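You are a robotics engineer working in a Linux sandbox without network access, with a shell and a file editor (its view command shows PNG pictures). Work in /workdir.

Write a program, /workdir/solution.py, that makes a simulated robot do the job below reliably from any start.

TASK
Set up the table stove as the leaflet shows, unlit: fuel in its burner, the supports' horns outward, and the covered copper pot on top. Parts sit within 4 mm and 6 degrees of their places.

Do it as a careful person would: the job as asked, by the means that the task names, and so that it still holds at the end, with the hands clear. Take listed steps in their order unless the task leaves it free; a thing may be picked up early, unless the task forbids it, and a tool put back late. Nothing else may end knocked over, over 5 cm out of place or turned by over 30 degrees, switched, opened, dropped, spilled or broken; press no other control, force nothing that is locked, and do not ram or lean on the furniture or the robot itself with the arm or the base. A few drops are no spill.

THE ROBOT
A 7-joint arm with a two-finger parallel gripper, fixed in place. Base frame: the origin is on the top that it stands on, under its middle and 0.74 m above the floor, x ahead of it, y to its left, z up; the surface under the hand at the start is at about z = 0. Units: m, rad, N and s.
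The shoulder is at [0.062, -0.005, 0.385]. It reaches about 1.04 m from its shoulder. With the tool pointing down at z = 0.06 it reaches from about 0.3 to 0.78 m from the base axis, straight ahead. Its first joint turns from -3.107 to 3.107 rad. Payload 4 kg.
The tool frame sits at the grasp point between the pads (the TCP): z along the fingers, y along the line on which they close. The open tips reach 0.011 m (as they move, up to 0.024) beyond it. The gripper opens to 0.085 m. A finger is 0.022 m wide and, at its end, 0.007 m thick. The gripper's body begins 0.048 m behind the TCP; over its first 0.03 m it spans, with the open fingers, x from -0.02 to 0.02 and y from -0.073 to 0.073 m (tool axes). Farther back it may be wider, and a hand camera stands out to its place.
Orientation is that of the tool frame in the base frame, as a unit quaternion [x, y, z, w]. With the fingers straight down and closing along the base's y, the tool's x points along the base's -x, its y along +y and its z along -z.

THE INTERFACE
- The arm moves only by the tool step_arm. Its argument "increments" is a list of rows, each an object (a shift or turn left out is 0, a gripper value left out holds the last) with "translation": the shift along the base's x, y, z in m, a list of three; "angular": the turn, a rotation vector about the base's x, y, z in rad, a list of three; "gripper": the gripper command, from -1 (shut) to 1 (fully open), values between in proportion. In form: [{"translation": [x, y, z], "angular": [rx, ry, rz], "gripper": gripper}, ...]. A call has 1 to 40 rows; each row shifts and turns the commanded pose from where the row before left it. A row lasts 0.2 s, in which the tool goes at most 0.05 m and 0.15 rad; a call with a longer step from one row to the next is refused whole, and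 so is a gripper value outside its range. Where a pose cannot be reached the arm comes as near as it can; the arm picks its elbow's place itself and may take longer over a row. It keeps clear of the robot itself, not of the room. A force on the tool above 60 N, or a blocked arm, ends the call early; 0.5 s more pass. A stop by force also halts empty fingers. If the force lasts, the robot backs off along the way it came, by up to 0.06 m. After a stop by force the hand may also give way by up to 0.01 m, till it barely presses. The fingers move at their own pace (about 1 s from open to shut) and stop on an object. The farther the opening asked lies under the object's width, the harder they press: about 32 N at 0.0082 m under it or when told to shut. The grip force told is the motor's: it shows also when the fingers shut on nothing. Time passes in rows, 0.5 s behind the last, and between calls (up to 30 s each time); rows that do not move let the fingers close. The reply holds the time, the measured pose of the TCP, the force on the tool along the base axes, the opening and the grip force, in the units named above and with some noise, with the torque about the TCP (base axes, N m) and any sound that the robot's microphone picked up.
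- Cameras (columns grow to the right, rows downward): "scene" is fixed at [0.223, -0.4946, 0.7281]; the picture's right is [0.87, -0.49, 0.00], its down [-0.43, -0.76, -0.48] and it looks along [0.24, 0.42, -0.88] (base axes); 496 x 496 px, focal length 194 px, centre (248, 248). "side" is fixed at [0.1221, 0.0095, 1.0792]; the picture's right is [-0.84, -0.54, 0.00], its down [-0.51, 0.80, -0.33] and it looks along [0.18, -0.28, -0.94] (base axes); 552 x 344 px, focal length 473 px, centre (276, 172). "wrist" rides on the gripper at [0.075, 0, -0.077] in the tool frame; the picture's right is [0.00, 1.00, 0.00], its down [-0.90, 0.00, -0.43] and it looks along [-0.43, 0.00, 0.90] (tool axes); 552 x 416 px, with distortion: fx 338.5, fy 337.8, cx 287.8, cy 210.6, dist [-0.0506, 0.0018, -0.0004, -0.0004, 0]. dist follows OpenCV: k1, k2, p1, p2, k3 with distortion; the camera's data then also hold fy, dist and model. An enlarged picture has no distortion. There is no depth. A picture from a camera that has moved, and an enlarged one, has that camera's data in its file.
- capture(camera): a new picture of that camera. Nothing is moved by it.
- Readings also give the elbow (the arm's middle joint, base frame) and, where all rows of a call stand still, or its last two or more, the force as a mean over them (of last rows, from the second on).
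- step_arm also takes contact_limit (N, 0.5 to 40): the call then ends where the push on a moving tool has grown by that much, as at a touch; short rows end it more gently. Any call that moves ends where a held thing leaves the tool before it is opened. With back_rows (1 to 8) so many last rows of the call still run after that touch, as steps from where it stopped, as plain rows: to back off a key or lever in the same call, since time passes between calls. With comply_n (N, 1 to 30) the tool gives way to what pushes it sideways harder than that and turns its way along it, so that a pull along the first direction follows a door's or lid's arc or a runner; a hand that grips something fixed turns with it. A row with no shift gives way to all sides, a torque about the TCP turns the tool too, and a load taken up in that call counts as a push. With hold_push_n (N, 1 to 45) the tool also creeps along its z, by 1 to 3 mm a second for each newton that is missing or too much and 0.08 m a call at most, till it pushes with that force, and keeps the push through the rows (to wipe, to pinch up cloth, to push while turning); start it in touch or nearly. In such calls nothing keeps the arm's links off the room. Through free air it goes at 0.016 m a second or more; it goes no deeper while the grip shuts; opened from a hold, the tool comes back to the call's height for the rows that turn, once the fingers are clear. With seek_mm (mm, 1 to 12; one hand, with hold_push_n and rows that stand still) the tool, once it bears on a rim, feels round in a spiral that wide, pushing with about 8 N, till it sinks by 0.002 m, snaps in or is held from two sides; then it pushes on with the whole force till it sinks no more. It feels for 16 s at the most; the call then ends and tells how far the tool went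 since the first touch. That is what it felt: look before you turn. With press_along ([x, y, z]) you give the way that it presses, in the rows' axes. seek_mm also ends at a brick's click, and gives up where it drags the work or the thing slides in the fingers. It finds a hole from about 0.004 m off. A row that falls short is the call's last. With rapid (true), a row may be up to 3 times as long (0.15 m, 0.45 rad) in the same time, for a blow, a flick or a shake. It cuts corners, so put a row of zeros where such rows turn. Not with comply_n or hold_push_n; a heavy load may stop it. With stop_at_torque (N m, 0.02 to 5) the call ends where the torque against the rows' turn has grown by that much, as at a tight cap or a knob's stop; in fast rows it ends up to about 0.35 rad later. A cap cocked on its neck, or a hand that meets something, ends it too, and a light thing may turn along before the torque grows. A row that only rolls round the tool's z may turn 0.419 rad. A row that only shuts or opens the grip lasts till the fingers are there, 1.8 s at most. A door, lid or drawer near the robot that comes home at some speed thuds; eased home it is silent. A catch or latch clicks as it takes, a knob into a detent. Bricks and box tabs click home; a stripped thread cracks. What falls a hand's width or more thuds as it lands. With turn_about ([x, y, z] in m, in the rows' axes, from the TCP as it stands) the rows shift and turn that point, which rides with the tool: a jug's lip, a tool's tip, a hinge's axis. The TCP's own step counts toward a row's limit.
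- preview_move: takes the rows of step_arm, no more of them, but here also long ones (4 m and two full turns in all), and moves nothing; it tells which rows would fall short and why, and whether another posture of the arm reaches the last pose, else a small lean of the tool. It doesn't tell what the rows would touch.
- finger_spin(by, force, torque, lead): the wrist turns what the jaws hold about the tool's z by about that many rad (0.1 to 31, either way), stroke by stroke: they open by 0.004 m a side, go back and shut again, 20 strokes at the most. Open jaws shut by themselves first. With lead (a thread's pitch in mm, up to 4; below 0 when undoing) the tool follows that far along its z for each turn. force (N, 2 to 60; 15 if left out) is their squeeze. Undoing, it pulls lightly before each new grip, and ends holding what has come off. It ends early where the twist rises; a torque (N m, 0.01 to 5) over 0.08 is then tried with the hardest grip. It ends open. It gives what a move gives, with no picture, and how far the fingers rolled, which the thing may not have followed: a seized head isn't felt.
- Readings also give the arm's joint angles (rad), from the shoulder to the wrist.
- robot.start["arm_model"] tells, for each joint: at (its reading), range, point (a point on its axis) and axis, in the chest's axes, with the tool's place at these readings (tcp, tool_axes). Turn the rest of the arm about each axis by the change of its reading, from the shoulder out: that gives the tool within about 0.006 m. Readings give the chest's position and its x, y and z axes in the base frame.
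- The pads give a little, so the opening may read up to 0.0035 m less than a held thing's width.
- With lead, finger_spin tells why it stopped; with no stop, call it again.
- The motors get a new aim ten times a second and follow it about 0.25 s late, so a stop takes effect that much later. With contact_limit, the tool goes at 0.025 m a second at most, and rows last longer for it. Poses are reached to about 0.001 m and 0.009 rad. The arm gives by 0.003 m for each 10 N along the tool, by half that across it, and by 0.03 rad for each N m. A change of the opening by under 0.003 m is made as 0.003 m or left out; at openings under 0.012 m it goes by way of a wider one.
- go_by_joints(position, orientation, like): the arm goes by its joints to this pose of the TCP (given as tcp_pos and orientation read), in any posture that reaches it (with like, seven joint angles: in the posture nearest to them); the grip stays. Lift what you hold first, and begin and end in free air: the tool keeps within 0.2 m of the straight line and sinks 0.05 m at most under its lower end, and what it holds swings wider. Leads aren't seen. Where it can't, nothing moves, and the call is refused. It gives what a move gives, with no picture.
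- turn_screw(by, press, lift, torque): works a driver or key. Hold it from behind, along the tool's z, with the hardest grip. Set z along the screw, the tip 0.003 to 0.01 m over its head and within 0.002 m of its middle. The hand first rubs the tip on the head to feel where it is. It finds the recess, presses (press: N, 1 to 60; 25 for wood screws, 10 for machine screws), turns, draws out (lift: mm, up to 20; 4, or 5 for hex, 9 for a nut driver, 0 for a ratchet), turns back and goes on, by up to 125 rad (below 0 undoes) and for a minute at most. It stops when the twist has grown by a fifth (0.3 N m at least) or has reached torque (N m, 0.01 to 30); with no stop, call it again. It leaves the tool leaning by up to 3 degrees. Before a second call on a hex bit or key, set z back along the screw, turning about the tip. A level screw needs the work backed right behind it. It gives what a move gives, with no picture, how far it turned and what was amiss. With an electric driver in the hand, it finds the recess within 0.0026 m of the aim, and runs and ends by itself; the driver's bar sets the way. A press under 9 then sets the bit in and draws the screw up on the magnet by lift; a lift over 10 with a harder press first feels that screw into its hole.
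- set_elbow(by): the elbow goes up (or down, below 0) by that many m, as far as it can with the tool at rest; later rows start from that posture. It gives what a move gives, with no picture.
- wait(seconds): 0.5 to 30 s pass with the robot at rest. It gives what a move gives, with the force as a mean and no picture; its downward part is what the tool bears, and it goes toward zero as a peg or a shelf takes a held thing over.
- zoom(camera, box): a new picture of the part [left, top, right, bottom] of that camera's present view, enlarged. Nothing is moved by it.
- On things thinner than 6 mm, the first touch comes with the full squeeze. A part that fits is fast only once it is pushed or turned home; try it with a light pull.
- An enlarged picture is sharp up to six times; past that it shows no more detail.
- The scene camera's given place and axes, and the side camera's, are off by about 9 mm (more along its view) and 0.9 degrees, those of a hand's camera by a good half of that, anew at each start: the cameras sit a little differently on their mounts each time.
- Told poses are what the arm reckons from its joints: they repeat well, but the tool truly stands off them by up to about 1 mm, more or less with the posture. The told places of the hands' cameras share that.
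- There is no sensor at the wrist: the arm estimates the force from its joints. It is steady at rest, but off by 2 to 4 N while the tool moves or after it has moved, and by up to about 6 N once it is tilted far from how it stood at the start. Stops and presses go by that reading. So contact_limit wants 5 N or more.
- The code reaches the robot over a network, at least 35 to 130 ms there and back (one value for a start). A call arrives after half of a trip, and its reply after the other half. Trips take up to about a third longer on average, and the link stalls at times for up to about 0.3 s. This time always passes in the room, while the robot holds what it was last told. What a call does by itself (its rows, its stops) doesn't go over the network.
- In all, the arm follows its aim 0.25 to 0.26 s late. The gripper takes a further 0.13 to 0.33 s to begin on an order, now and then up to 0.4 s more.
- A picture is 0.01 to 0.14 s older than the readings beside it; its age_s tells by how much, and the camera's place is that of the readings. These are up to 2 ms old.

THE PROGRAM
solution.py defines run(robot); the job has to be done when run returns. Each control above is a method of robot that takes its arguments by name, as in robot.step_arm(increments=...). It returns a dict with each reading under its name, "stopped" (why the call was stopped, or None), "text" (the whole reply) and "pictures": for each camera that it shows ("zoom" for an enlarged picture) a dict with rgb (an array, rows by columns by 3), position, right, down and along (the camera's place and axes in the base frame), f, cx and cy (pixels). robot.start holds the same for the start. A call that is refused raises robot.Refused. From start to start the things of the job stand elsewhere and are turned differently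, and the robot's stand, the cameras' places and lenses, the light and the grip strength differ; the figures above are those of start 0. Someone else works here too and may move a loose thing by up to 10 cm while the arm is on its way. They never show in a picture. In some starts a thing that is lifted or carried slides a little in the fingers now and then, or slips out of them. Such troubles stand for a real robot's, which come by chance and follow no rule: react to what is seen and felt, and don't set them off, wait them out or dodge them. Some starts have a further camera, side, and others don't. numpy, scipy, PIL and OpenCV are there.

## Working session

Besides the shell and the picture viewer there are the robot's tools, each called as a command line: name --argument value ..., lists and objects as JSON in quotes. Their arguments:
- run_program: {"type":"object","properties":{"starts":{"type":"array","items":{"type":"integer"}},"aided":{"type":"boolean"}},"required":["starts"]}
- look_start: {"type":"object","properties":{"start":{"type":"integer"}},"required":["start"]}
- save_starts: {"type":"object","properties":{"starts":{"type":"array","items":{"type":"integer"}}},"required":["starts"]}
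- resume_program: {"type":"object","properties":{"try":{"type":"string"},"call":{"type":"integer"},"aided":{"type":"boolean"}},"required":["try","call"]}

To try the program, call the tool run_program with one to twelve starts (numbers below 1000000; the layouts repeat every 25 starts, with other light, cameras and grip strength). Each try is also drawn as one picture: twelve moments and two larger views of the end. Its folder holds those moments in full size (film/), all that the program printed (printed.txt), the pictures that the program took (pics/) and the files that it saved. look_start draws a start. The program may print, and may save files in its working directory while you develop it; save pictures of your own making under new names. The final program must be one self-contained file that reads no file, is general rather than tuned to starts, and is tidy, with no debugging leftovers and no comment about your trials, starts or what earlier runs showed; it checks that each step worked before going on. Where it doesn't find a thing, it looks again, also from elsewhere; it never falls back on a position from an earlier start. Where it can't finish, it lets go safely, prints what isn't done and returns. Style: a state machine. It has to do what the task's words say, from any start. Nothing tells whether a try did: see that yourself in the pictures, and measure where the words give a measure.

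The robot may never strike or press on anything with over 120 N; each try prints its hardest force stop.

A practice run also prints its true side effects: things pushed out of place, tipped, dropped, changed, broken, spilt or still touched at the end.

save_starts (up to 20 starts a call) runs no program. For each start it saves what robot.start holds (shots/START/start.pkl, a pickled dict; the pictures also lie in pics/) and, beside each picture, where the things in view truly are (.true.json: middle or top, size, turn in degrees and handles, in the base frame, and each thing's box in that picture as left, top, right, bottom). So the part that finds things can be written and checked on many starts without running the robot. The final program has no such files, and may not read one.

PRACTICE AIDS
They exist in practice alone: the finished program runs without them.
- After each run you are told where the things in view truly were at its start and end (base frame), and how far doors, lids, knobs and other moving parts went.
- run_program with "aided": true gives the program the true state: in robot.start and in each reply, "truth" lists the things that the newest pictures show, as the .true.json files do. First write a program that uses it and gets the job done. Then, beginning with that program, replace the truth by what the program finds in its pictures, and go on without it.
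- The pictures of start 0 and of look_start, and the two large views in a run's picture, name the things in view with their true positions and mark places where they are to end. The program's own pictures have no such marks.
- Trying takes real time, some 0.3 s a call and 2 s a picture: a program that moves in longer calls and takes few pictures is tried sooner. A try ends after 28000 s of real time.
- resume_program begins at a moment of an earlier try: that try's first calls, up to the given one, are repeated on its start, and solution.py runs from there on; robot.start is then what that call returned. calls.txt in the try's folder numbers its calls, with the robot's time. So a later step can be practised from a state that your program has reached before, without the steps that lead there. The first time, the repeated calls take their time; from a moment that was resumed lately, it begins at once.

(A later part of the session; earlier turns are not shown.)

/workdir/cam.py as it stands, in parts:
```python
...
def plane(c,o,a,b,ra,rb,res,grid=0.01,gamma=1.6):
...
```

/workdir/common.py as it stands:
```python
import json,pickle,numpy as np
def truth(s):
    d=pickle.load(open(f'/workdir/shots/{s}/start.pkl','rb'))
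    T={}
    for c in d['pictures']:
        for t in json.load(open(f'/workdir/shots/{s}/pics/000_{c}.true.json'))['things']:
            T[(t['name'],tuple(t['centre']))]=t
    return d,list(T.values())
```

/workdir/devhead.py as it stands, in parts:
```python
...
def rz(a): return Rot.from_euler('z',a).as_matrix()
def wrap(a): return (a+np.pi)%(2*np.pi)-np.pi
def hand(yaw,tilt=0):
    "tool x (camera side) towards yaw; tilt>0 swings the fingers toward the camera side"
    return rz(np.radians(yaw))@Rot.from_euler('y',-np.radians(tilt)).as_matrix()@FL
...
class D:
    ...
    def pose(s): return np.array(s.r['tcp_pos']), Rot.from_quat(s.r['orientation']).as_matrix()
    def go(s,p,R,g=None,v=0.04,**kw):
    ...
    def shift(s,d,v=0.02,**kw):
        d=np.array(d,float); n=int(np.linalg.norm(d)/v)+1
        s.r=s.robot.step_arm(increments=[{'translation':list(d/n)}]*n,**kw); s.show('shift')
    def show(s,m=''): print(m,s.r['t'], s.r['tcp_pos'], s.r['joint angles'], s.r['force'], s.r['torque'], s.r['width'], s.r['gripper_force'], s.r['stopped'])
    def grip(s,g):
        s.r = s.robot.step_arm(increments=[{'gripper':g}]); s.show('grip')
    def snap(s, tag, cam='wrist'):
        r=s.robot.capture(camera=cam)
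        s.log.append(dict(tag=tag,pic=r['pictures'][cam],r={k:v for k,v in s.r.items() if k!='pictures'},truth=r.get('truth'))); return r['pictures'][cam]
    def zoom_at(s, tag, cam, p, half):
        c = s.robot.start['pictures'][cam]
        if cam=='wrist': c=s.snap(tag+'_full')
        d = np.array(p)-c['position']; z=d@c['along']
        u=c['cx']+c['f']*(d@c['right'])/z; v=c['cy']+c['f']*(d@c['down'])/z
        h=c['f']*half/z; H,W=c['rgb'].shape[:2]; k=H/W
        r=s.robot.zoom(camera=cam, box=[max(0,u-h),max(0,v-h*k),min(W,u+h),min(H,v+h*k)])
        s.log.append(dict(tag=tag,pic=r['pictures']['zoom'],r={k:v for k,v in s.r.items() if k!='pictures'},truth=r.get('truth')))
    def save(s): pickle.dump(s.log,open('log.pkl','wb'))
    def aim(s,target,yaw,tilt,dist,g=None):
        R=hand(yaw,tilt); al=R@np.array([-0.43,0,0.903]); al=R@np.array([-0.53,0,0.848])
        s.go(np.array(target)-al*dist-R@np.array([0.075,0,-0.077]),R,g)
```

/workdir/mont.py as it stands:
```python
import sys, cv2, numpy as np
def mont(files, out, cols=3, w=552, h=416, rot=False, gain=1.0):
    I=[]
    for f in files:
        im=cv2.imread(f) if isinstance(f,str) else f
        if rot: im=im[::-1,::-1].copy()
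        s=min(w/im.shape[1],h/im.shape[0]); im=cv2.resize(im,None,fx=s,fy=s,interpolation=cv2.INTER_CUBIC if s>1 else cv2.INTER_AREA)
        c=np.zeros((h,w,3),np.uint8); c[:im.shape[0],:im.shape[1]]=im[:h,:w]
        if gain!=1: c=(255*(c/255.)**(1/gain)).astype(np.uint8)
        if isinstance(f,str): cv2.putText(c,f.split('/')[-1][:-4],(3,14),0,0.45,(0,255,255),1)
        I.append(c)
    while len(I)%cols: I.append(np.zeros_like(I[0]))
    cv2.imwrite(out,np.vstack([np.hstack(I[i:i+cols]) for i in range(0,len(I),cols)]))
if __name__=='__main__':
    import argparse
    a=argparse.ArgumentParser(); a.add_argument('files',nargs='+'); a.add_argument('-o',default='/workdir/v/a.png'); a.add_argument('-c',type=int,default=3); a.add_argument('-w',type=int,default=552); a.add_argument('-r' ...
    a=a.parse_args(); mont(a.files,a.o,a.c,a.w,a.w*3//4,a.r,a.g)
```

View /workdir/v/a.png

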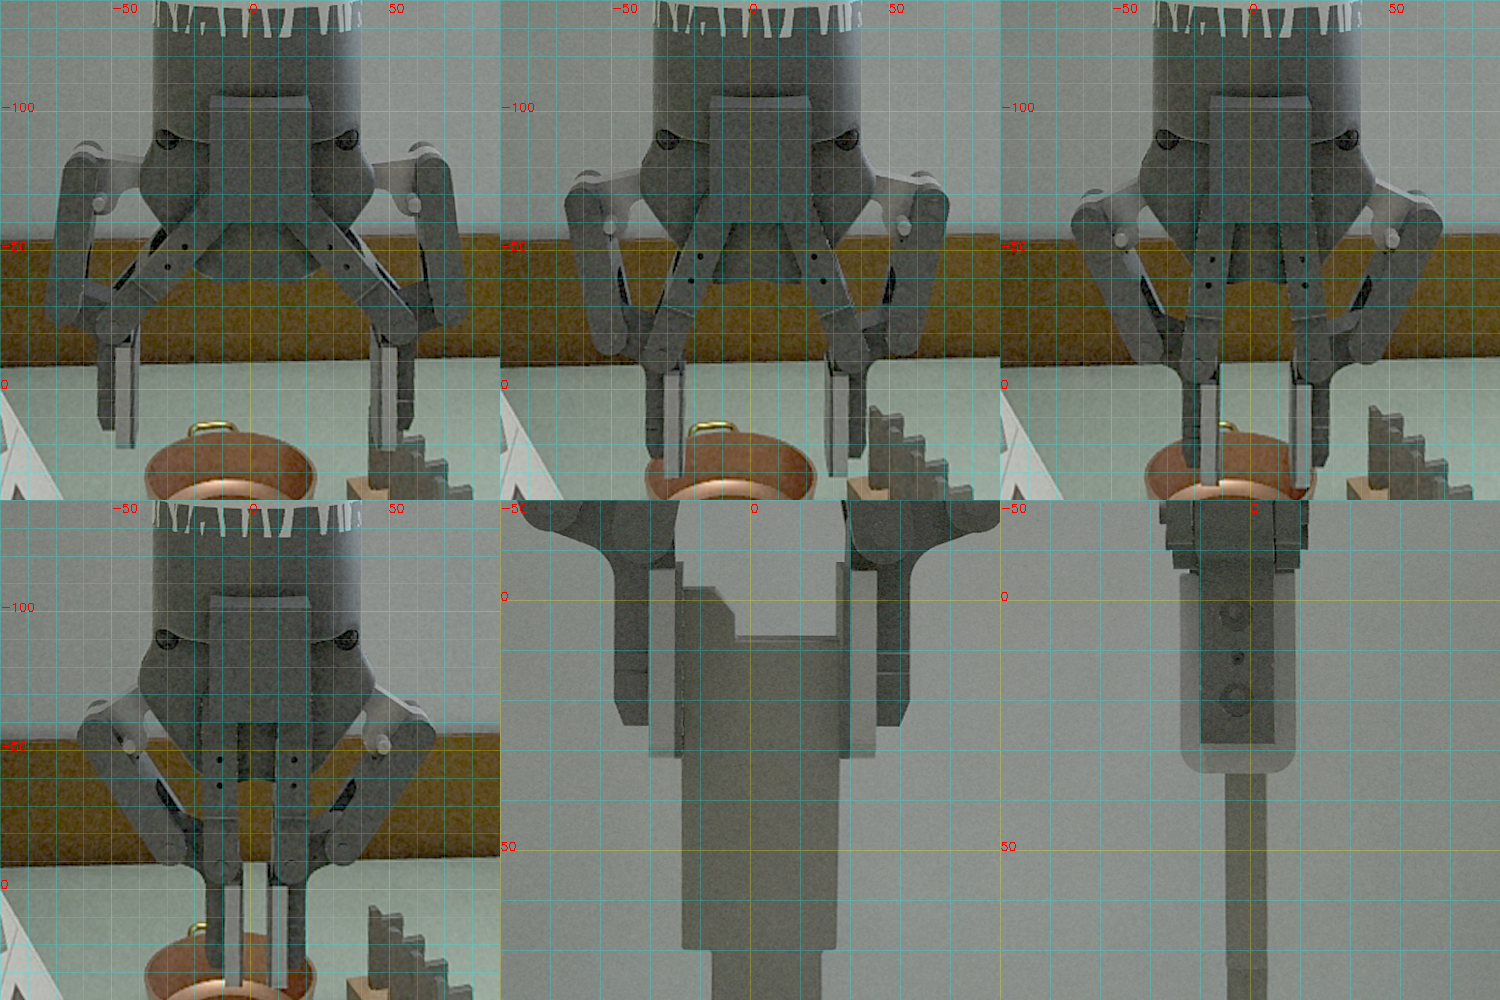

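View /workdir/v/b.png

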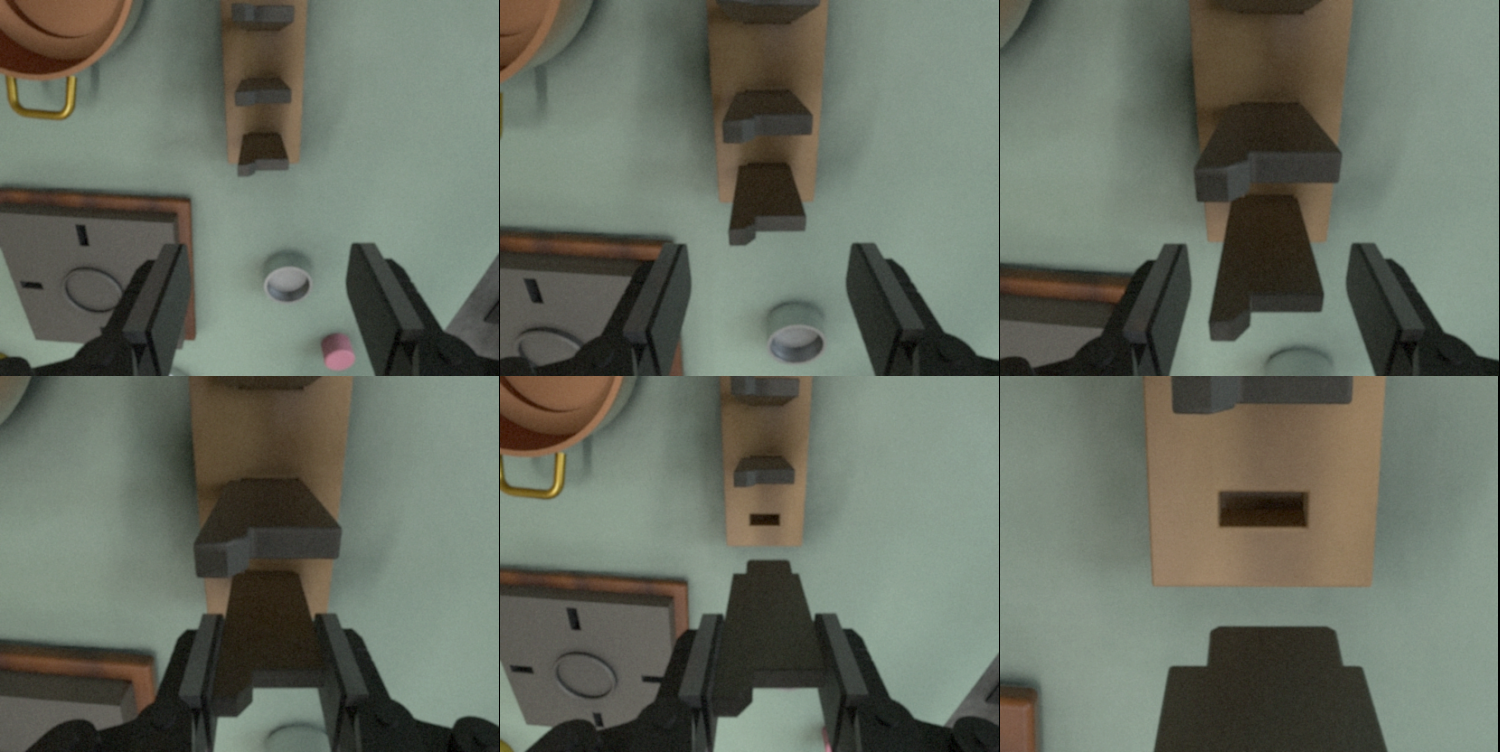

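```bash
cd /workdir; python3 -c "
from cam import *; import pickle
L=pickle.load(open('runs/007_start2/log.pkl','rb')); I=[]
a=np.radians(-35); ex=[np.cos(a),np.sin(a),0]; ey=[np.sin(a),-np.cos(a),0]
Z=[e for e in L if e['tag']=='basez']
I.append(plane(Z[0]['pic'],[0.494,-0.082,0.037],ex,ey,(-0.1,0.1),(-0.1,0.1),0.00027,gamma=1.8))
im=(255*(Z[1]['pic']['rgb'][...,::-1]/255.)**(1/1.8)).astype(np.uint8); im=cv2.resize(im,(I[0].shape[0]*552//417,I[0].shape[0]))
cv2.imwrite('v/a.png',np.hstack([I[0],im[:,100:-100]]))
from mont import mont
mont([e['pic']['rgb'][...,::-1].copy() for e in L if e['tag'] in ('base',)],'v/b.png',3,500,376,gain=1.4)
"
```

```text
(no output)
```

View /workdir/v/a.png

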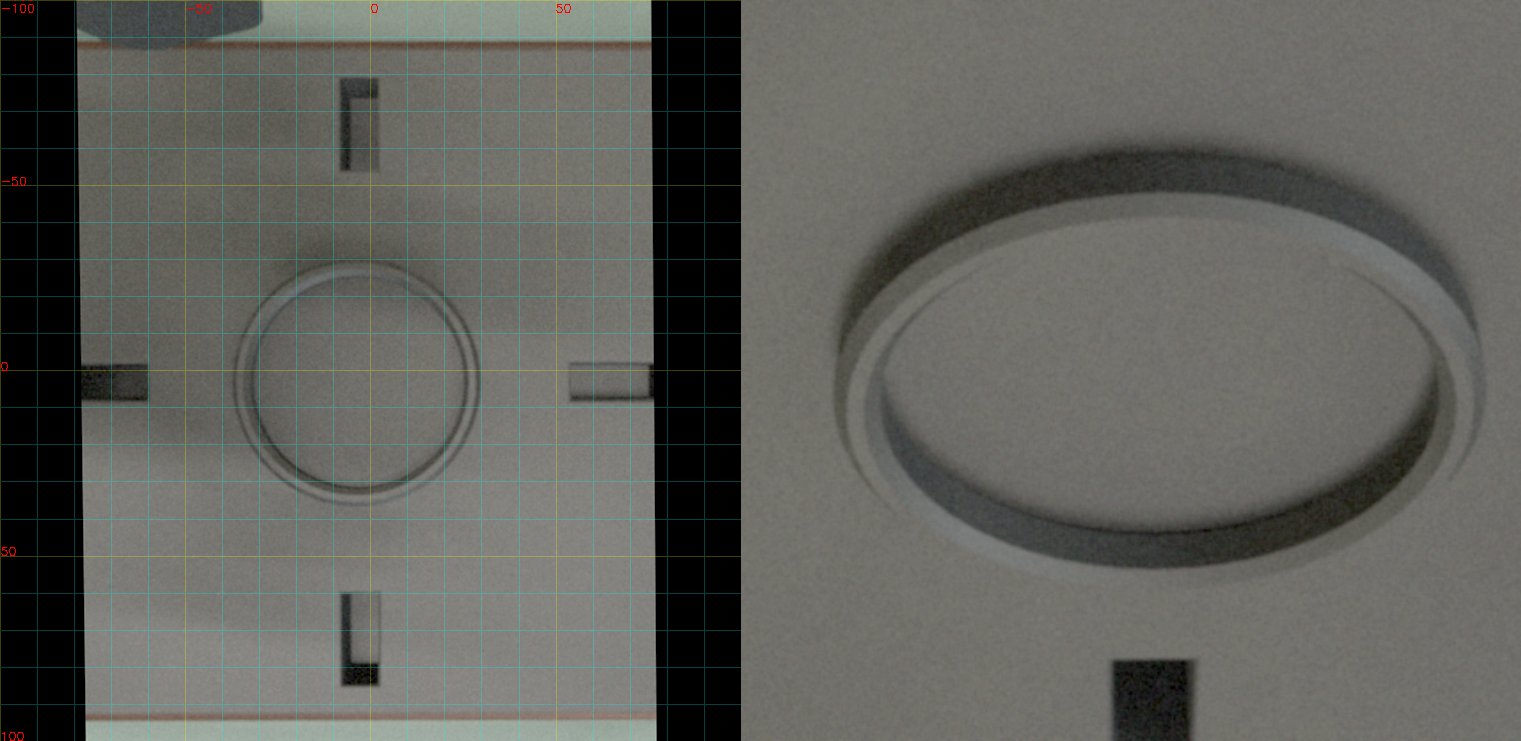

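View /workdir/v/b.png

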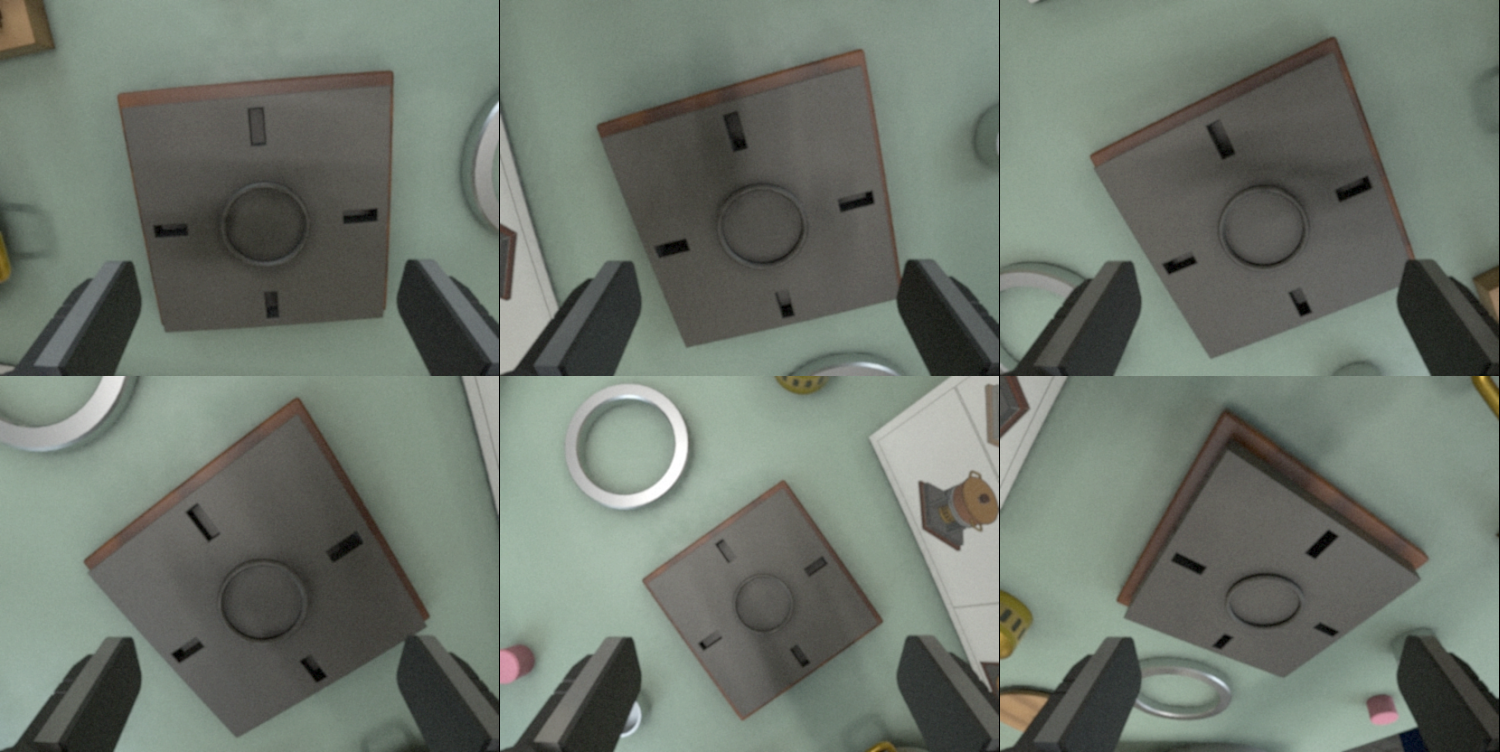

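```bash
cd /workdir; python3 -c "
from common import *
from scipy.spatial.transform import Rotation as Rot
for s in range(8):
    d,T=truth(s); c=d['pictures']['wrist']; R=Rot.from_quat(d['orientation']).as_matrix()
    print(s,np.round(1000*(c['position']-d['tcp_pos'])@R,1), np.round(c['along']@R,4), np.round(c['right']@R,4), c['cx'],c['cy'],c['dist'])
"
cp devhead.py solution.py; cat >> solution.py <<'EOF'
def run(robot):
    d=D(robot)
    def tip(w): return 0.024
    d.go([0.45,0.0,0.25],hand(0)); print(d.r['elbow'])
    d.r=robot.step_arm(increments=[{'angular':[0,0,0.4]}]*6); d.show('roll'); print(d.r['elbow'])
    d.r=robot.step_arm(increments=[{'angular':[0,0,-0.14]}]*17); d.show('roll'); print(d.r['elbow'])
    for by in (0.02,0.02,0.05,0.1):
        d.r=robot.set_elbow(by=by); d.show('elbow'); print(d.r['elbow'], 'reach' in d.r['text'])
    d.go([0.45,0.0,0.25],hand(120)); print(d.r['elbow'])
    for by in (0.2,0.05,0.02,0.01):
        d.r=robot.set_elbow(by=by); d.show('elbow'); print(d.r['elbow'], 'reach' in d.r['text'])
    for name,P,dist in (('cup',[0.389,-0.247,0.012],0.14),('block',[0.254,-0.243,0.014],0.14),('spreader',[0.446,0.184,0.026],0.18),('ring',[0.296,0.027,0.007],0.22),('lid',[0.221,0.237,0.017],0.24),('pot',[0.717,-0.244,0.028],0.28)):
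        az=np.degrees(np.arctan2(P[1],P[0]-0.06))
        for yaw,tilt in ((0,25),(-70,5),(70,5)) if name!='pot' else ((0,30),(-50,30),(50,30)):
            d.aim(P,az+yaw,tilt,dist+0.05); d.snap(name)
    # lid
    d.go([0.221,0.237,0.2],hand(55),0.4); d.go([0.221,0.237,0.041],hand(55)); d.grip(-1); d.shift([0,0,0.1]); d.snap('lidheld')
    d.go([0.33,0.18,0.60],hand(-48)); d.zoom_at('lidside','scene',[0.33,0.18,0.57],0.095)
    d.go([0.221,0.237,0.2],hand(55)); d.go([0.221,0.237,0.046],hand(55)); d.shift([0,0,-0.01],contact_limit=6); d.grip(0.4); d.shift([0,0,0.15])
    # spreader
    d.go([0.446,0.184,0.2],hand(25),1); d.go([0.446,0.184,0.028],hand(25)); d.grip(-1); d.shift([0,0,0.1]); d.snap('sprheld')
    d.go([0.33,0.18,0.58],hand(42)); d.zoom_at('sprside','scene',[0.33,0.18,0.57],0.07)
    d.go([0.33,0.18,0.58],hand(80,60)); d.zoom_at('sprunder','scene',[0.33,0.18,0.57],0.07)
    d.go([0.446,0.184,0.2],hand(25)); d.go([0.446,0.184,0.033],hand(25)); d.shift([0,0,-0.01],contact_limit=6); d.grip(1); d.shift([0,0,0.15])
    # pot by its wall
    P=np.array([0.717,-0.244,0]); a=np.radians(-38-90); u=np.array([np.cos(a),np.sin(a),0])
    R=hand(-38,15); G=P+u*0.069+[0,0,0.052]
    d.go(G+[0,0,0.15],R,-0.2); d.go(G,R); d.snap('potpre'); d.grip(-1); d.snap('potgrip'); d.shift([0,0,0.03]); d.snap('potheld'); d.shift([0,0,0.12]); d.snap('potheld')
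    d.go([0.33,0.18,0.60],hand(-48,15)); d.zoom_at('potside','scene',np.array([0.33,0.18,0.57])+0.069*np.array([np.cos(np.radians(42)),np.sin(np.radians(42)),0]),0.11); d.snap('potheld')
    d.save()
EOF
```

```text
0 [ 75.9  -0.7 -75.5] [-0.4314 -0.0014  0.9022] [-1.2e-03  1.0e+00  9.0e-04] 287.8 210.6 [-0.0506  0.0018 -0.0004 -0.0004  0.    ]
1 [ 76.2   0.1 -80.1] [-0.4292 -0.0017  0.9032] [-2.0e-04  1.0e+00  1.7e-03] 287.8 210.6 [-0.0506  0.0018 -0.0004 -0.0004  0.    ]
2 [ 77.8   0.3 -80.2] [-4.318e-01  4.000e-04  9.020e-01] [ 4.e-04  1.e+00 -3.e-04] 287.8 210.6 [-0.0506  0.0018 -0.0004 -0.0004  0.    ]
3 [ 77.6  -0.8 -80.2] [-0.4302  0.0013  0.9026] [ 1.5e-03  1.0e+00 -7.0e-04] 287.8 210.6 [-0.0506  0.0018 -0.0004 -0.0004  0.    ]
4 [ 78.1   0.  -79.5] [-0.4299 -0.0012  0.9029] [-2.4e-03  1.0e+00  1.0e-04] 287.8 210.6 [-0.0506  0.0018 -0.0004 -0.0004  0.    ]
5 [ 77.5  -0.4 -80.5] [-4.298e-01  3.000e-04  9.030e-01] [9.e-04 1.e+00 1.e-04] 287.8 210.6 [-0.0506  0.0018 -0.0004 -0.0004  0.    ]
6 [ 77.1  -1.  -79.6] [-0.4315 -0.0019  0.9022] [-0.0015  1.      0.0014] 287.8 210.6 [-0.0506  0.0018 -0.0004 -0.0004  0.    ]
7 [ 76.5   1.  -79.9] [-4.303e-01 -5.000e-04  9.027e-01] [-0.0014  1.      0.    ] 287.8 210.6 [-0.0506  0.0018 -0.0004 -0.0004  0.    ]
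```

run_program --starts '[2]' --aided true

```text
start 2: the program ran to its end; ended at 169 s after 86 calls; force stops 0; side effects: stove pot is still touched; picture: runs/008_start2/film.png
truly, at the start (base frame, m): stove base middle [0.494, -0.082, 0.021], turned -35.0 degrees; fuel cup middle [0.389, -0.247, 0.012], turned -166.0 degrees; fuel block middle [0.254, -0.243, 0.014], turned -93.0 degrees; flame spreader middle [0.446, 0.184, 0.026], turned -9.0 degrees; pot support middle [0.535, -0.304, 0.05], turned 59.0 degrees; pot support middle [0.571, -0.326, 0.05], turned 59.0 degrees; pot support middle [0.607, -0.348, 0.05], turned 59.0 degrees; pot support middle [0.643, -0.37, 0.05], turned 59.0 degrees; trivet ring middle [0.296, 0.027, 0.007], turned -39.0 degrees; copper pot middle [0.717, -0.244, 0.028], turned -38.0 degrees; wooden pot lid middle [0.221, 0.237, 0.017], turned 21.0 degrees; support holder middle [0.589, -0.338, 0.011], turned -31.0 degrees
truly, at the end (base frame, m): stove base middle [0.494, -0.082, 0.021], turned -35.0 degrees; fuel cup middle [0.389, -0.247, 0.012], turned -166.0 degrees; fuel block middle [0.254, -0.243, 0.014], turned -93.0 degrees; flame spreader middle [0.374, 0.156, 0.026], turned -9.0 degrees; pot support middle [0.535, -0.304, 0.05], turned 59.0 degrees; pot support middle [0.571, -0.326, 0.05], turned 59.0 degrees; pot support middle [0.607, -0.348, 0.05], turned 59.0 degrees; pot support middle [0.643, -0.37, 0.05], turned 59.0 degrees; trivet ring middle [0.296, 0.027, 0.007], turned -39.0 degrees; copper pot middle [0.38, 0.221, 0.564], turned -51.0 degrees; wooden pot lid middle [0.22, 0.236, 0.017], turned 20.0 degrees
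 -0.05, 0.22] 0.0853 0.1 None
grip 130.0 [0.4456, 0.185, 0.0281] [-0.264, 1.517, -1.311, 1.894, -1.539, -1.309, 1.951] [1.9, -0.2, 1.2] [-0.01, -0.04, 0.22] 0.0 21.6 None
shift 131.8 [0.4454, 0.1852, 0.1286] [-0.284, 1.349, -1.468, 1.892, -1.752, -1.407, 1.998] [-0.3, -0.6, 0.8] [0.28, -0.08, 0.11] 0.0 22.0 None
go spin 0.15 err [ 1.2  0.1 -0.5] 135.6 [0.3312, 0.1801, 0.5795] [-0.342, 0.586, -1.936, 1.225, -2.513, -2.056, 2.546] [1.3, -0.9, 1.9] [0.21, 0.17, 0.02] 0.0 21.5 None
go spin 0.81 err [-0.6  0.1 -0.6] 139.0 [0.3294, 0.1801, 0.5794] [-0.78, 1.278, -2.719, 1.937, -2.206, -1.367, 2.864] [1.5, -1.6, 2.9] [-0.24, 0.05, 0.29] 0.0 21.9 None
go spin -0.01 err [-0.2  0.5  1.5] 143.4 [0.4458, 0.1845, 0.2015] [-0.305, 1.173, -1.517, 1.85, -1.932, -1.414, 2.07] [0.9, -1.5, 1.0] [0.43, -0.05, 0.16] 0.0 21.6 None
go spin -0.01 err [-0.1 -0.2 -1.1] 145.0 [0.4459, 0.1838, 0.0319] [-0.255, 1.452, -1.25, 1.89, -1.595, -1.23, 1.965] [-0.4, -1.3, 2.0] [0.28, -0.38, 0.11] 0.0 22.0 None
shift 146.3 [0.4453, 0.1845, 0.0242] [-0.25, 1.463, -1.234, 1.89, -1.578, -1.216, 1.957] [2.6, -2.7, 3.5] [0.48, 0.26, 0.23] 0.0 22.3 stopped in row 1: the force on the tool changed by as much as was asked; the commanded pose now lies on the row's line, as far along as the tool got
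grip 148.4 [0.4458, 0.1836, 0.0243] [-0.251, 1.463, -1.234, 1.89, -1.578, -1.216, 1.96] [2.1, -1.4, 3.3] [0.47, 0.21, 0.36] 0.0853 0.1 None
shift 151.4 [0.4456, 0.1839, 0.1745] [-0.297, 1.206, -1.461, 1.861, -1.904, -1.368, 2.068] [1.2, -1.4, 0.4] [0.4, 0.06, 0.02] 0.0853 0.0 None
go spin -0.21 err [-0.4  0.6 -0.9] 156.1 [0.6741, -0.2978, 0.2011] [-0.885, 1.258, -1.326, 1.147, -1.751, -1.323, 2.243] [2.6, 0.9, 2.6] [-0.12, 0.29, -0.1] 0.034 0.0 None
go spin -0.21 err [ 0.6 -0.8  0. ] 158.2 [0.6751, -0.2992, 0.052] [-0.878, 1.471, -1.22, 1.185, -1.574, -1.141, 2.136] [1.3, -0.7, 0.6] [0.23, 0.24, 0.18] 0.034 0.0 None
grip 160.1 [0.6762, -0.2989, 0.0558] [-0.894, 1.471, -1.234, 1.194, -1.581, -1.127, 2.152] [-0.6, 0.7, 6.4] [0.73, -0.43, 0.1] 0.0084 26.3 None
shift 161.1 [0.6747, -0.2986, 0.0811] [-0.878, 1.424, -1.236, 1.189, -1.613, -1.176, 2.154] [2.6, -1.9, -0.8] [0.19, 0.4, 0.08] 0.0052 25.6 None
shift 163.2 [0.6749, -0.299, 0.2016] [-0.881, 1.26, -1.328, 1.136, -1.751, -1.328, 2.243] [0.9, -1.6, -0.5] [0.23, 0.13, 0.08] 0.0052 25.5 None
go spin -1.43 err [-0.8  0.  -0.3] 168.6 [0.3292, 0.18, 0.5997] [-0.225, 0.309, -1.553, 1.192, -2.55, -2.03, 1.203] [1.4, 0.7, -2.5] [-0.04, 0.46, 0.15] 0.0052 25.5 None
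```

```bash
cd /workdir; cut -c1-150 runs/008_start2/printed.txt | sed -e 's/\] \[[-0-9., ]*\] \[[-0-9., ]*\] 0.08.*/]/' | head -52; python3 -c "
from cam import *; import pickle
L=pickle.load(open('runs/008_start2/log.pkl','rb')); I=[]
for e in L:
    if e['truth']: print(e['tag'],e['r']['t'],[t['centre'] for t in e['truth'] if 'spre' in t['name']],end='; ')
from mont import mont
mont([e['pic']['rgb'][...,::-1].copy() for e in L if e['tag'] in ('lidheld','lidside','potpre','potheld','potside')][:6],'v/b.png',3,500,376,gain=1.4)
"
```

```text
go spin 0.00 err [ 1.1  0.1 -0.2] 5.4 [0.4511, 0.0001, 0.2498] [-0.545, 0.515, -0.766, 1.909, 0.456, 0.899, -0.447] [-0.5, -0.6, 2.1] [0.33, -0.08, 0.
[0.2301, -0.1112, 0.753]
roll 7.9 [0.45, -0.0, 0.2494] [-0.817, 1.098, -1.639, 1.902, 1.098, 1.477, 1.323]
[0.3059, -0.279, 0.582]
roll 11.8 [0.4501, -0.0003, 0.2493] [-0.749, 0.703, -1.162, 1.902, 0.747, 1.059, -0.716]
[0.2498, -0.1891, 0.7092]
elbow 12.9 [0.4505, -0.0001, 0.2497] [-0.709, 0.646, -1.065, 1.902, 0.67, 1.007, -0.637]
[0.243, -0.1689, 0.724] False
elbow 14.1 [0.4504, 0.0001, 0.2495] [-0.628, 0.569, -0.904, 1.904, 0.548, 0.941, -0.518]
[0.235, -0.137, 0.7419] False
elbow 15.9 [0.4505, 0.0001, 0.2497] [-0.298, 0.429, -0.396, 1.916, 0.215, 0.841, -0.19]
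[0.2241, -0.0561, 0.7679] True
elbow 16.8 [0.4504, 0.0001, 0.2495] [-0.298, 0.429, -0.398, 1.916, 0.216, 0.841, -0.192]
[0.224, -0.0568, 0.7681] True
go spin 2.09 err [ 0.3  0.1 -0.4] 20.6 [0.4503, 0.0001, 0.2496] [-0.641, 0.576, -0.925, 1.908, 0.565, 0.944, 1.541] [2.0, 0.7, 1.2] [-0.03, 0.26, 0.16
[0.235, -0.1411, 0.7409]
elbow 22.3 [0.4505, 0.0002, 0.2496] [-0.36, 0.443, -0.485, 1.916, 0.269, 0.845, 1.829]
[0.224, -0.0679, 0.7659] True
elbow 23.6 [0.4505, 0.0006, 0.2495] [-0.185, 0.408, -0.243, 1.923, 0.127, 0.826, 1.967]
[0.222, -0.0359, 0.772] True
elbow 24.5 [0.4505, 0.0004, 0.2496] [-0.185, 0.408, -0.243, 1.923, 0.129, 0.826, 1.967]
[0.222, -0.0359, 0.772] False
elbow 25.4 [0.4505, 0.0004, 0.2495] [-0.185, 0.408, -0.243, 1.923, 0.129, 0.826, 1.967]
[0.222, -0.0359, 0.772] False
go spin -0.00 err [-0.5 -0.3 -0.7] 30.8 [0.3787, -0.2399, 0.0984] [-0.962, 0.812, -0.415, 2.443, -0.483, -0.576, 0.562] [1.2, 0.4, 2.6] [0.39, 0.14, 0
go spin -1.18 err [-0.1  0.1  0.6] 34.0 [0.3836, -0.2644, 0.0986] [-0.096, 0.88, 0.789, 2.011, -0.944, 0.62, -0.368] [0.9, 0.0, 4.1] [0.15, -0.04, 0.0
go spin 1.18 err [ 0.1 -0.4  0.5] 38.7 [0.4044, -0.2374, 0.0985] [-0.646, 0.74, 0.024, 1.995, -0.246, 0.391, 1.468] [0.4, -0.9, 3.3] [0.14, 0.08, 0.16
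go spin -0.00 err [42.5 -8.7 -0.5] 42.1 [0.2889, -0.2421, 0.1006] [-1.473, 0.977, -0.922, 2.531, -0.991, -0.812, 1.433] [2.2, -1.1, 2.5] [0.19, 0.31, 
go spin -1.17 err [ 0.  -0.4  1. ] 45.7 [0.2445, -0.259, 0.101] [-1.534, 0.944, -0.969, 2.302, -1.7, -0.82, 0.49] [2.4, -1.0, 2.1] [0.33, 0.27, -0.08]
go spin 1.17 err [-0.1 -0.   1.1] 50.4 [0.2712, -0.2372, 0.1011] [-1.682, 1.115, -1.185, 2.299, -1.677, -0.906, 2.967] [-0.3, 0.2, 0.3] [0.08, -0.26, 
go spin 0.00 err [-0.6  0.5 -0.3] 54.0 [0.4387, 0.1813, 0.1525] [-0.37, 1.147, -1.347, 2.342, -1.264, -1.11, 1.491] [0.7, 0.2, 4.5] [0.01, 0.11, 0.08]
go spin -1.14 err [0.6 0.5 0.1] 57.3 [0.4726, 0.159, 0.1478] [-0.283, 1.152, -1.3, 1.869, -1.845, -1.269, 0.878] [0.0, -1.9, 2.6] [0.34, -0.1, 0.11] 0
go spin 1.14 err [ 1.8 -3.9 -0.1] 62.2 [0.4443, 0.2164, 0.1476] [-0.237, 1.628, -1.833, 1.878, -1.595, -1.747, 3.063] [0.5, 0.7, 0.5] [0.03, -0.08, 0.
go spin 0.00 err [65.7 51.9 -8.7] 65.8 [0.3592, 0.0786, 0.1648] [-0.641, 1.096, -1.513, 2.529, -1.503, -1.148, 1.82] [-0.2, -0.5, 2.4] [0.08, -0.03, 0
go spin -1.02 err [-0.3 -0.1  0.5] 69.5 [0.3201, -0.0219, 0.1648] [-0.862, 0.955, -1.412, 2.445, -1.836, -1.094, 0.564] [1.7, -0.1, 1.3] [0.01, 0.2, 0
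go spin 1.02 err [0.6 0.2 0.1] 74.1 [0.3093, 0.0803, 0.1644] [-0.632, 1.279, -1.693, 2.438, -1.813, -1.354, 2.67] [0.5, -2.8, 2.2] [0.53, -0.12, 0.16]
go spin -0.00 err [ 68.1 -89.1 -22.9] 75.6 [0.2891, 0.1478, 0.1805] [-0.408, 0.916, -1.497, 2.531, -1.707, -0.948, 2.211] [-1.5, -1.0, 1.7] [0.04, -0.
go spin -1.03 err [0.3 0.3 0.7] 78.8 [0.283, 0.2217, 0.1928] [0.031, 0.733, -1.216, 2.257, -2.072, -0.909, 0.934] [0.2, 0.6, 2.7] [0.02, -0.17, 0.03] 
go spin 1.03 err [-0.6 -0.   0.8] 83.5 [0.1831, 0.2886, 0.1929] [0.209, 1.136, -1.621, 2.255, -1.922, -1.251, 2.902] [1.4, -2.0, 2.6] [0.33, -0.18, 0.
go spin -0.00 err [-0.8 -0.9 -0.1] 90.1 [0.7022, -0.2397, 0.2535] [-0.949, 1.161, -1.37, 1.449, -1.599, -1.087, 2.231] [1.7, 1.2, 3.1] [-0.02, 0.52, 0
go spin -0.89 err [ 0.5 -0.5  0.9] 93.5 [0.7125, -0.2305, 0.2545] [-0.565, 1.141, -1.147, 1.114, -1.623, -1.473, 1.436] [1.6, 1.2, 0.2] [0.05, 0.08, -
go spin 0.89 err [2.1 4.9 1. ] 98.5 [0.7061, -0.2465, 0.2546] [-0.93, 1.466, -1.871, 1.145, -1.555, -1.482, 3.06] [0.3, -1.4, 2.4] [0.15, 0.02, 0.45] 
go spin -0.01 err [ 0.4  0.2 -0.2] 104.3 [0.2214, 0.2372, 0.1998] [0.106, 1.227, -1.754, 2.29, -1.941, -1.485, 1.695] [0.3, 0.8, 0.4] [0.14, -0.02, 0.
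go spin -0.01 err [ 0.2  0.6 -0.6] 106.5 [0.2212, 0.2376, 0.0404] [0.161, 1.566, -1.351, 2.356, -1.419, -1.407, 1.574] [-0.8, -0.2, 1.8] [0.27, -0.34,
grip 109.0 [0.2208, 0.2373, 0.0405] [0.162, 1.566, -1.351, 2.36, -1.417, -1.407, 1.569] [-0.3, 0.5, 1.4] [0.12, -0.15, 0.14] 0.03 26.7 None
shift 110.8 [0.2199, 0.2366, 0.1406] [0.131, 1.346, -1.607, 2.344, -1.761, -1.433, 1.635] [-0.2, -0.7, -0.4] [0.38, -0.17, 0.34] 0.03 26.5 None
go spin -1.43 err [1.1 0.5 0.3] 114.4 [0.3311, 0.1805, 0.6003] [-0.358, 0.471, -1.77, 1.133, -2.616, -2.051, 1.126] [1.8, -1.1, 0.5] [0.3, 0.27, 0.08]
go spin -0.01 err [-0.5  0.  -1. ] 118.0 [0.2205, 0.237, 0.199] [0.084, 1.148, -1.681, 2.283, -1.969, -1.377, 1.756] [0.0, -1.5, 0.9] [0.38, -0.15, 0.
go spin -0.01 err [-0.6 -0.4 -0.2] 119.5 [0.2204, 0.2366, 0.0458] [0.187, 1.47, -1.286, 2.368, -1.431, -1.304, 1.543] [0.6, -0.1, 2.0] [-0.04, -0.15, 
shift 120.8 [0.2206, 0.237, 0.0403] [0.188, 1.477, -1.267, 2.365, -1.415, -1.295, 1.536] [1.0, -1.4, 2.1] [0.42, 0.06, 0.19] 0.03 26.8 stopped in row 
grip 122.2 [0.2207, 0.237, 0.0402] [0.188, 1.477, -1.267, 2.363, -1.415, -1.295, 1.536] [0.9, -1.1, 1.5] [0.36, -0.02, 0.15] 0.0596 0.0 None
shift 124.3 [0.2207, 0.237, 0.191] [0.091, 1.15, -1.653, 2.3, -1.937, -1.354, 1.728] [0.5, -0.5, 1.9] [0.12, -0.07, 0.11] 0.0596 0.1 None
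cup 30.8 [[0.446, 0.184, 0.026]]; cup 34.0 [[0.446, 0.184, 0.026]]; cup 38.7 [[0.446, 0.184, 0.026]]; block 42.1 [[0.446, 0.184, 0.026]]; block 45.7 [[0.446, 0.184, 0.026]]; block 50.4 [[0.446, 0.184, 0.026]]; spreader 54.0 [[0.446, 0.184, 0.026]]; spreader 57.3 [[0.446, 0.184, 0.026]]; spreader 62.2 [[0.446, 0.184, 0.026]]; ring 65.8 [[0.446, 0.184, 0.026]]; ring 69.5 [[0.446, 0.184, 0.026]]; ring 74.1 [[0.446, 0.184, 0.026]]; lid 75.6 [[0.446, 0.184, 0.026]]; lid 78.8 [[0.446, 0.184, 0.026]]; lid 83.5 [[0.446, 0.184, 0.026]]; pot 90.1 [[0.446, 0.184, 0.026]]; pot 93.5 [[0.446, 0.184, 0.026]]; pot 98.5 [[0.446, 0.184, 0.026]]; lidheld 110.8 [[0.446, 0.184, 0.026]]; lidside 114.4 [[0.446, 0.184, 0.026]]; sprheld 131.8 [[0.374, 0.156, 0.026]]; sprside 135.6 [[0.374, 0.156, 0.026]]; sprunder 139.0 [[0.374, 0.156, 0.026]]; potpre 158.2 [[0.374, 0.156, 0.026]]; potgrip 160.1 [[0.374, 0.156, 0.026]]; potheld 161.1 [[0.374, 0.156, 0.026]]; potheld 163.2 [[0.374, 0.156, 0.026]]; potside 168.6 [[0.374, 0.156, 0.026]]; potheld 168.6 [[0.374, 0.156, 0.026]]; 
```

View /workdir/v/b.png

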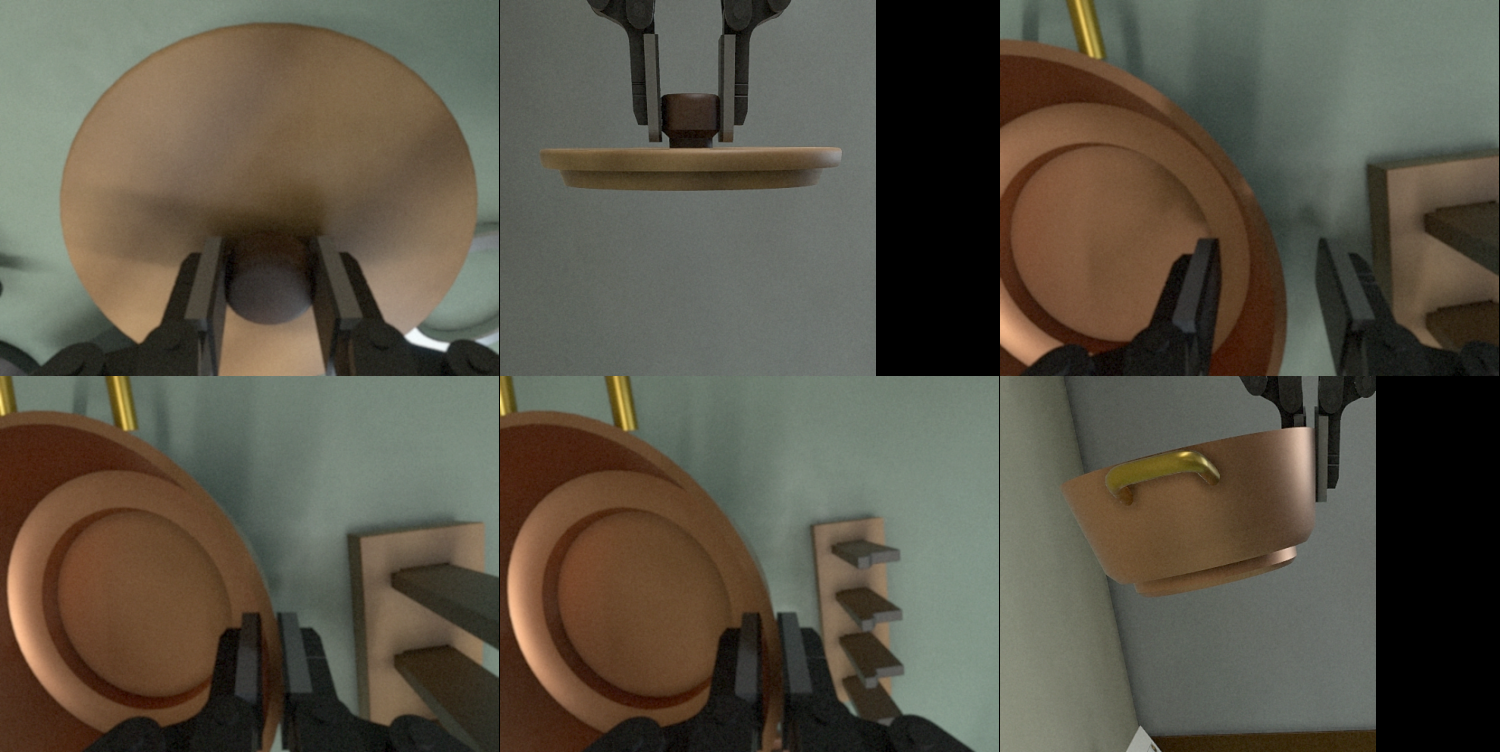

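```bash
cd /workdir; cat >> devhead.py <<'EOF'
SH=np.array([0.06,0,0.385]); L1,L2,L3=0.4208,0.3143,0.3095
LO=np.array([-3.05,-2.19,-3.05,0.035,-3.05,-2.04,-3.05]); HI=np.array([3.05,2.19,3.05,2.53,3.05,2.04,3.05])
def ry(a): return Rot.from_euler('y',a).as_matrix()
def fk(q):
    A=rz(q[0])@ry(q[1])@rz(-q[2]); e=SH+L1*A[:,2]; B=A@ry(q[3]); w=e+L2*B[:,2]; R=B@rz(-q[4])@ry(q[5])@rz(np.pi-q[6])
    return w+L3*R[:,2],R,e
def ik(p,R,sw):
    w=p-L3*R[:,2]; d=w-SH; D=np.linalg.norm(d); n=d/D
    c=(D*D-L1*L1-L2*L2)/(2*L1*L2)
    if abs(c)>1: return None
    q4=np.arccos(c); al=np.arccos((D*D+L1*L1-L2*L2)/(2*D*L1))
    up=np.array([0,0,1.])-n*n[2]; up/=np.linalg.norm(up); side=np.cross(n,up)
    u=n*np.cos(al)+np.sin(al)*(up*np.cos(sw)+side*np.sin(sw)); f=(d-L1*u)/L2
    q1=np.arctan2(u[1],u[0]); q2=np.arccos(u[2])
    if u[:2]@d[:2]<0: q1=wrap(q1+np.pi); q2=-q2
    A=rz(q1)@ry(q2); fl=A.T@f; q3=-np.arctan2(fl[1],fl[0])
    M=(A@rz(-q3)@ry(q4)).T@R
    q5=-np.arctan2(M[1,2],M[0,2]); q6=np.arccos(np.clip(M[2,2],-1,1))
    if abs(q5)>np.pi/2+0.3: q5=wrap(q5+np.pi); q6=-q6
    N=(rz(-q5)@ry(q6)).T@M; q7=wrap(np.pi-np.arctan2(N[1,0],N[0,0]))
    return np.array([q1,q2,q3,q4,q5,q6,q7])
def gj(s,p,R,sw=0):
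    q=ik(np.array(p,float),R,sw); q0=np.array(s.r['joint angles']); t0=s.r['t']; w=time.time()
    try: s.r=s.robot.go_by_joints(position=list(map(float,p)),orientation=list(Rot.from_matrix(R).as_quat()),like=list(q))
    except s.robot.Refused as e: print('refused',e,q); return
    q1=np.array(s.r['joint angles'])
    print('gj dt %.1f wall %.1f maxdq %.2f (j%d) norm %.2f'%(s.r['t']-t0,time.time()-w,abs(q1-q0).max(),1+abs(q1-q0).argmax(),np.linalg.norm(q1-q0)),'q-like',np.round(q1-q,2),'q',np.round(q1,2),'err',np.round(1000*(s.pose()[0]-p),1),s.r['stopped'],'fk',np.round(1000*(fk(q1)[0]-p)))
D.gj=gj
EOF
cp devhead.py solution.py; cat >> solution.py <<'EOF'
def run(robot):
    d=D(robot)
    d.gj([0.42,0.0,0.30],hand(100))
    d.gj([0.42,0.0,0.30],hand(0))
    d.gj([0.42,0.0,0.30],hand(10))
    d.gj([0.42,0.0,0.29],hand(10))
    d.gj([0.42,0.0,0.29],hand(10),0.4)
    d.gj([0.42,0.0,0.29],hand(10),0.0)
    d.gj([0.35,-0.25,0.29],hand(-40),0.0)
    for az in (-65,-26,15):
        a=np.radians(az); d.gj([0.06+0.40*np.cos(a),0.40*np.sin(a),0.55],hand(az,30)); d.snap('survey')
    # near cup
    P=np.array([0.183,0.026,0.03])
    for tilt in (-25,-30):
        R=hand(12,tilt)
        for sw in (0,0.3):
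            d.gj(P-0.12*R[:,2],R,sw)
        d.snap('near')
        print(robot.preview_move(increments=[{'translation':list(0.12*R[:,2]/6)}]*6)['text'])
    d.shift(0.12*R[:,2],contact_limit=8); d.snap('near'); d.zoom_at('nearz','scene',P+[0,0,0.08],0.2)
    print(robot.preview_move(increments=[{'translation':[0,0,0.02]}]*6)['text'])
    d.shift(-0.12*R[:,2])
    d.gj([0.376,0.021,0.2],hand(0),0.3); d.shift([0,0,-0.172]); d.grip(-1); d.shift([0,0,0.1]); d.snap('sprheld')
    d.gj([0.42,-0.15,0.55],hand(-30)); d.zoom_at('sprside','scene',[0.42,-0.15,0.54],0.07)
    d.gj([0.42,-0.15,0.50],hand(-110,70)); d.zoom_at('sprunder','scene',[0.42,-0.15,0.50],0.07)
    d.save()
EOF
```

```text
(no output)
```

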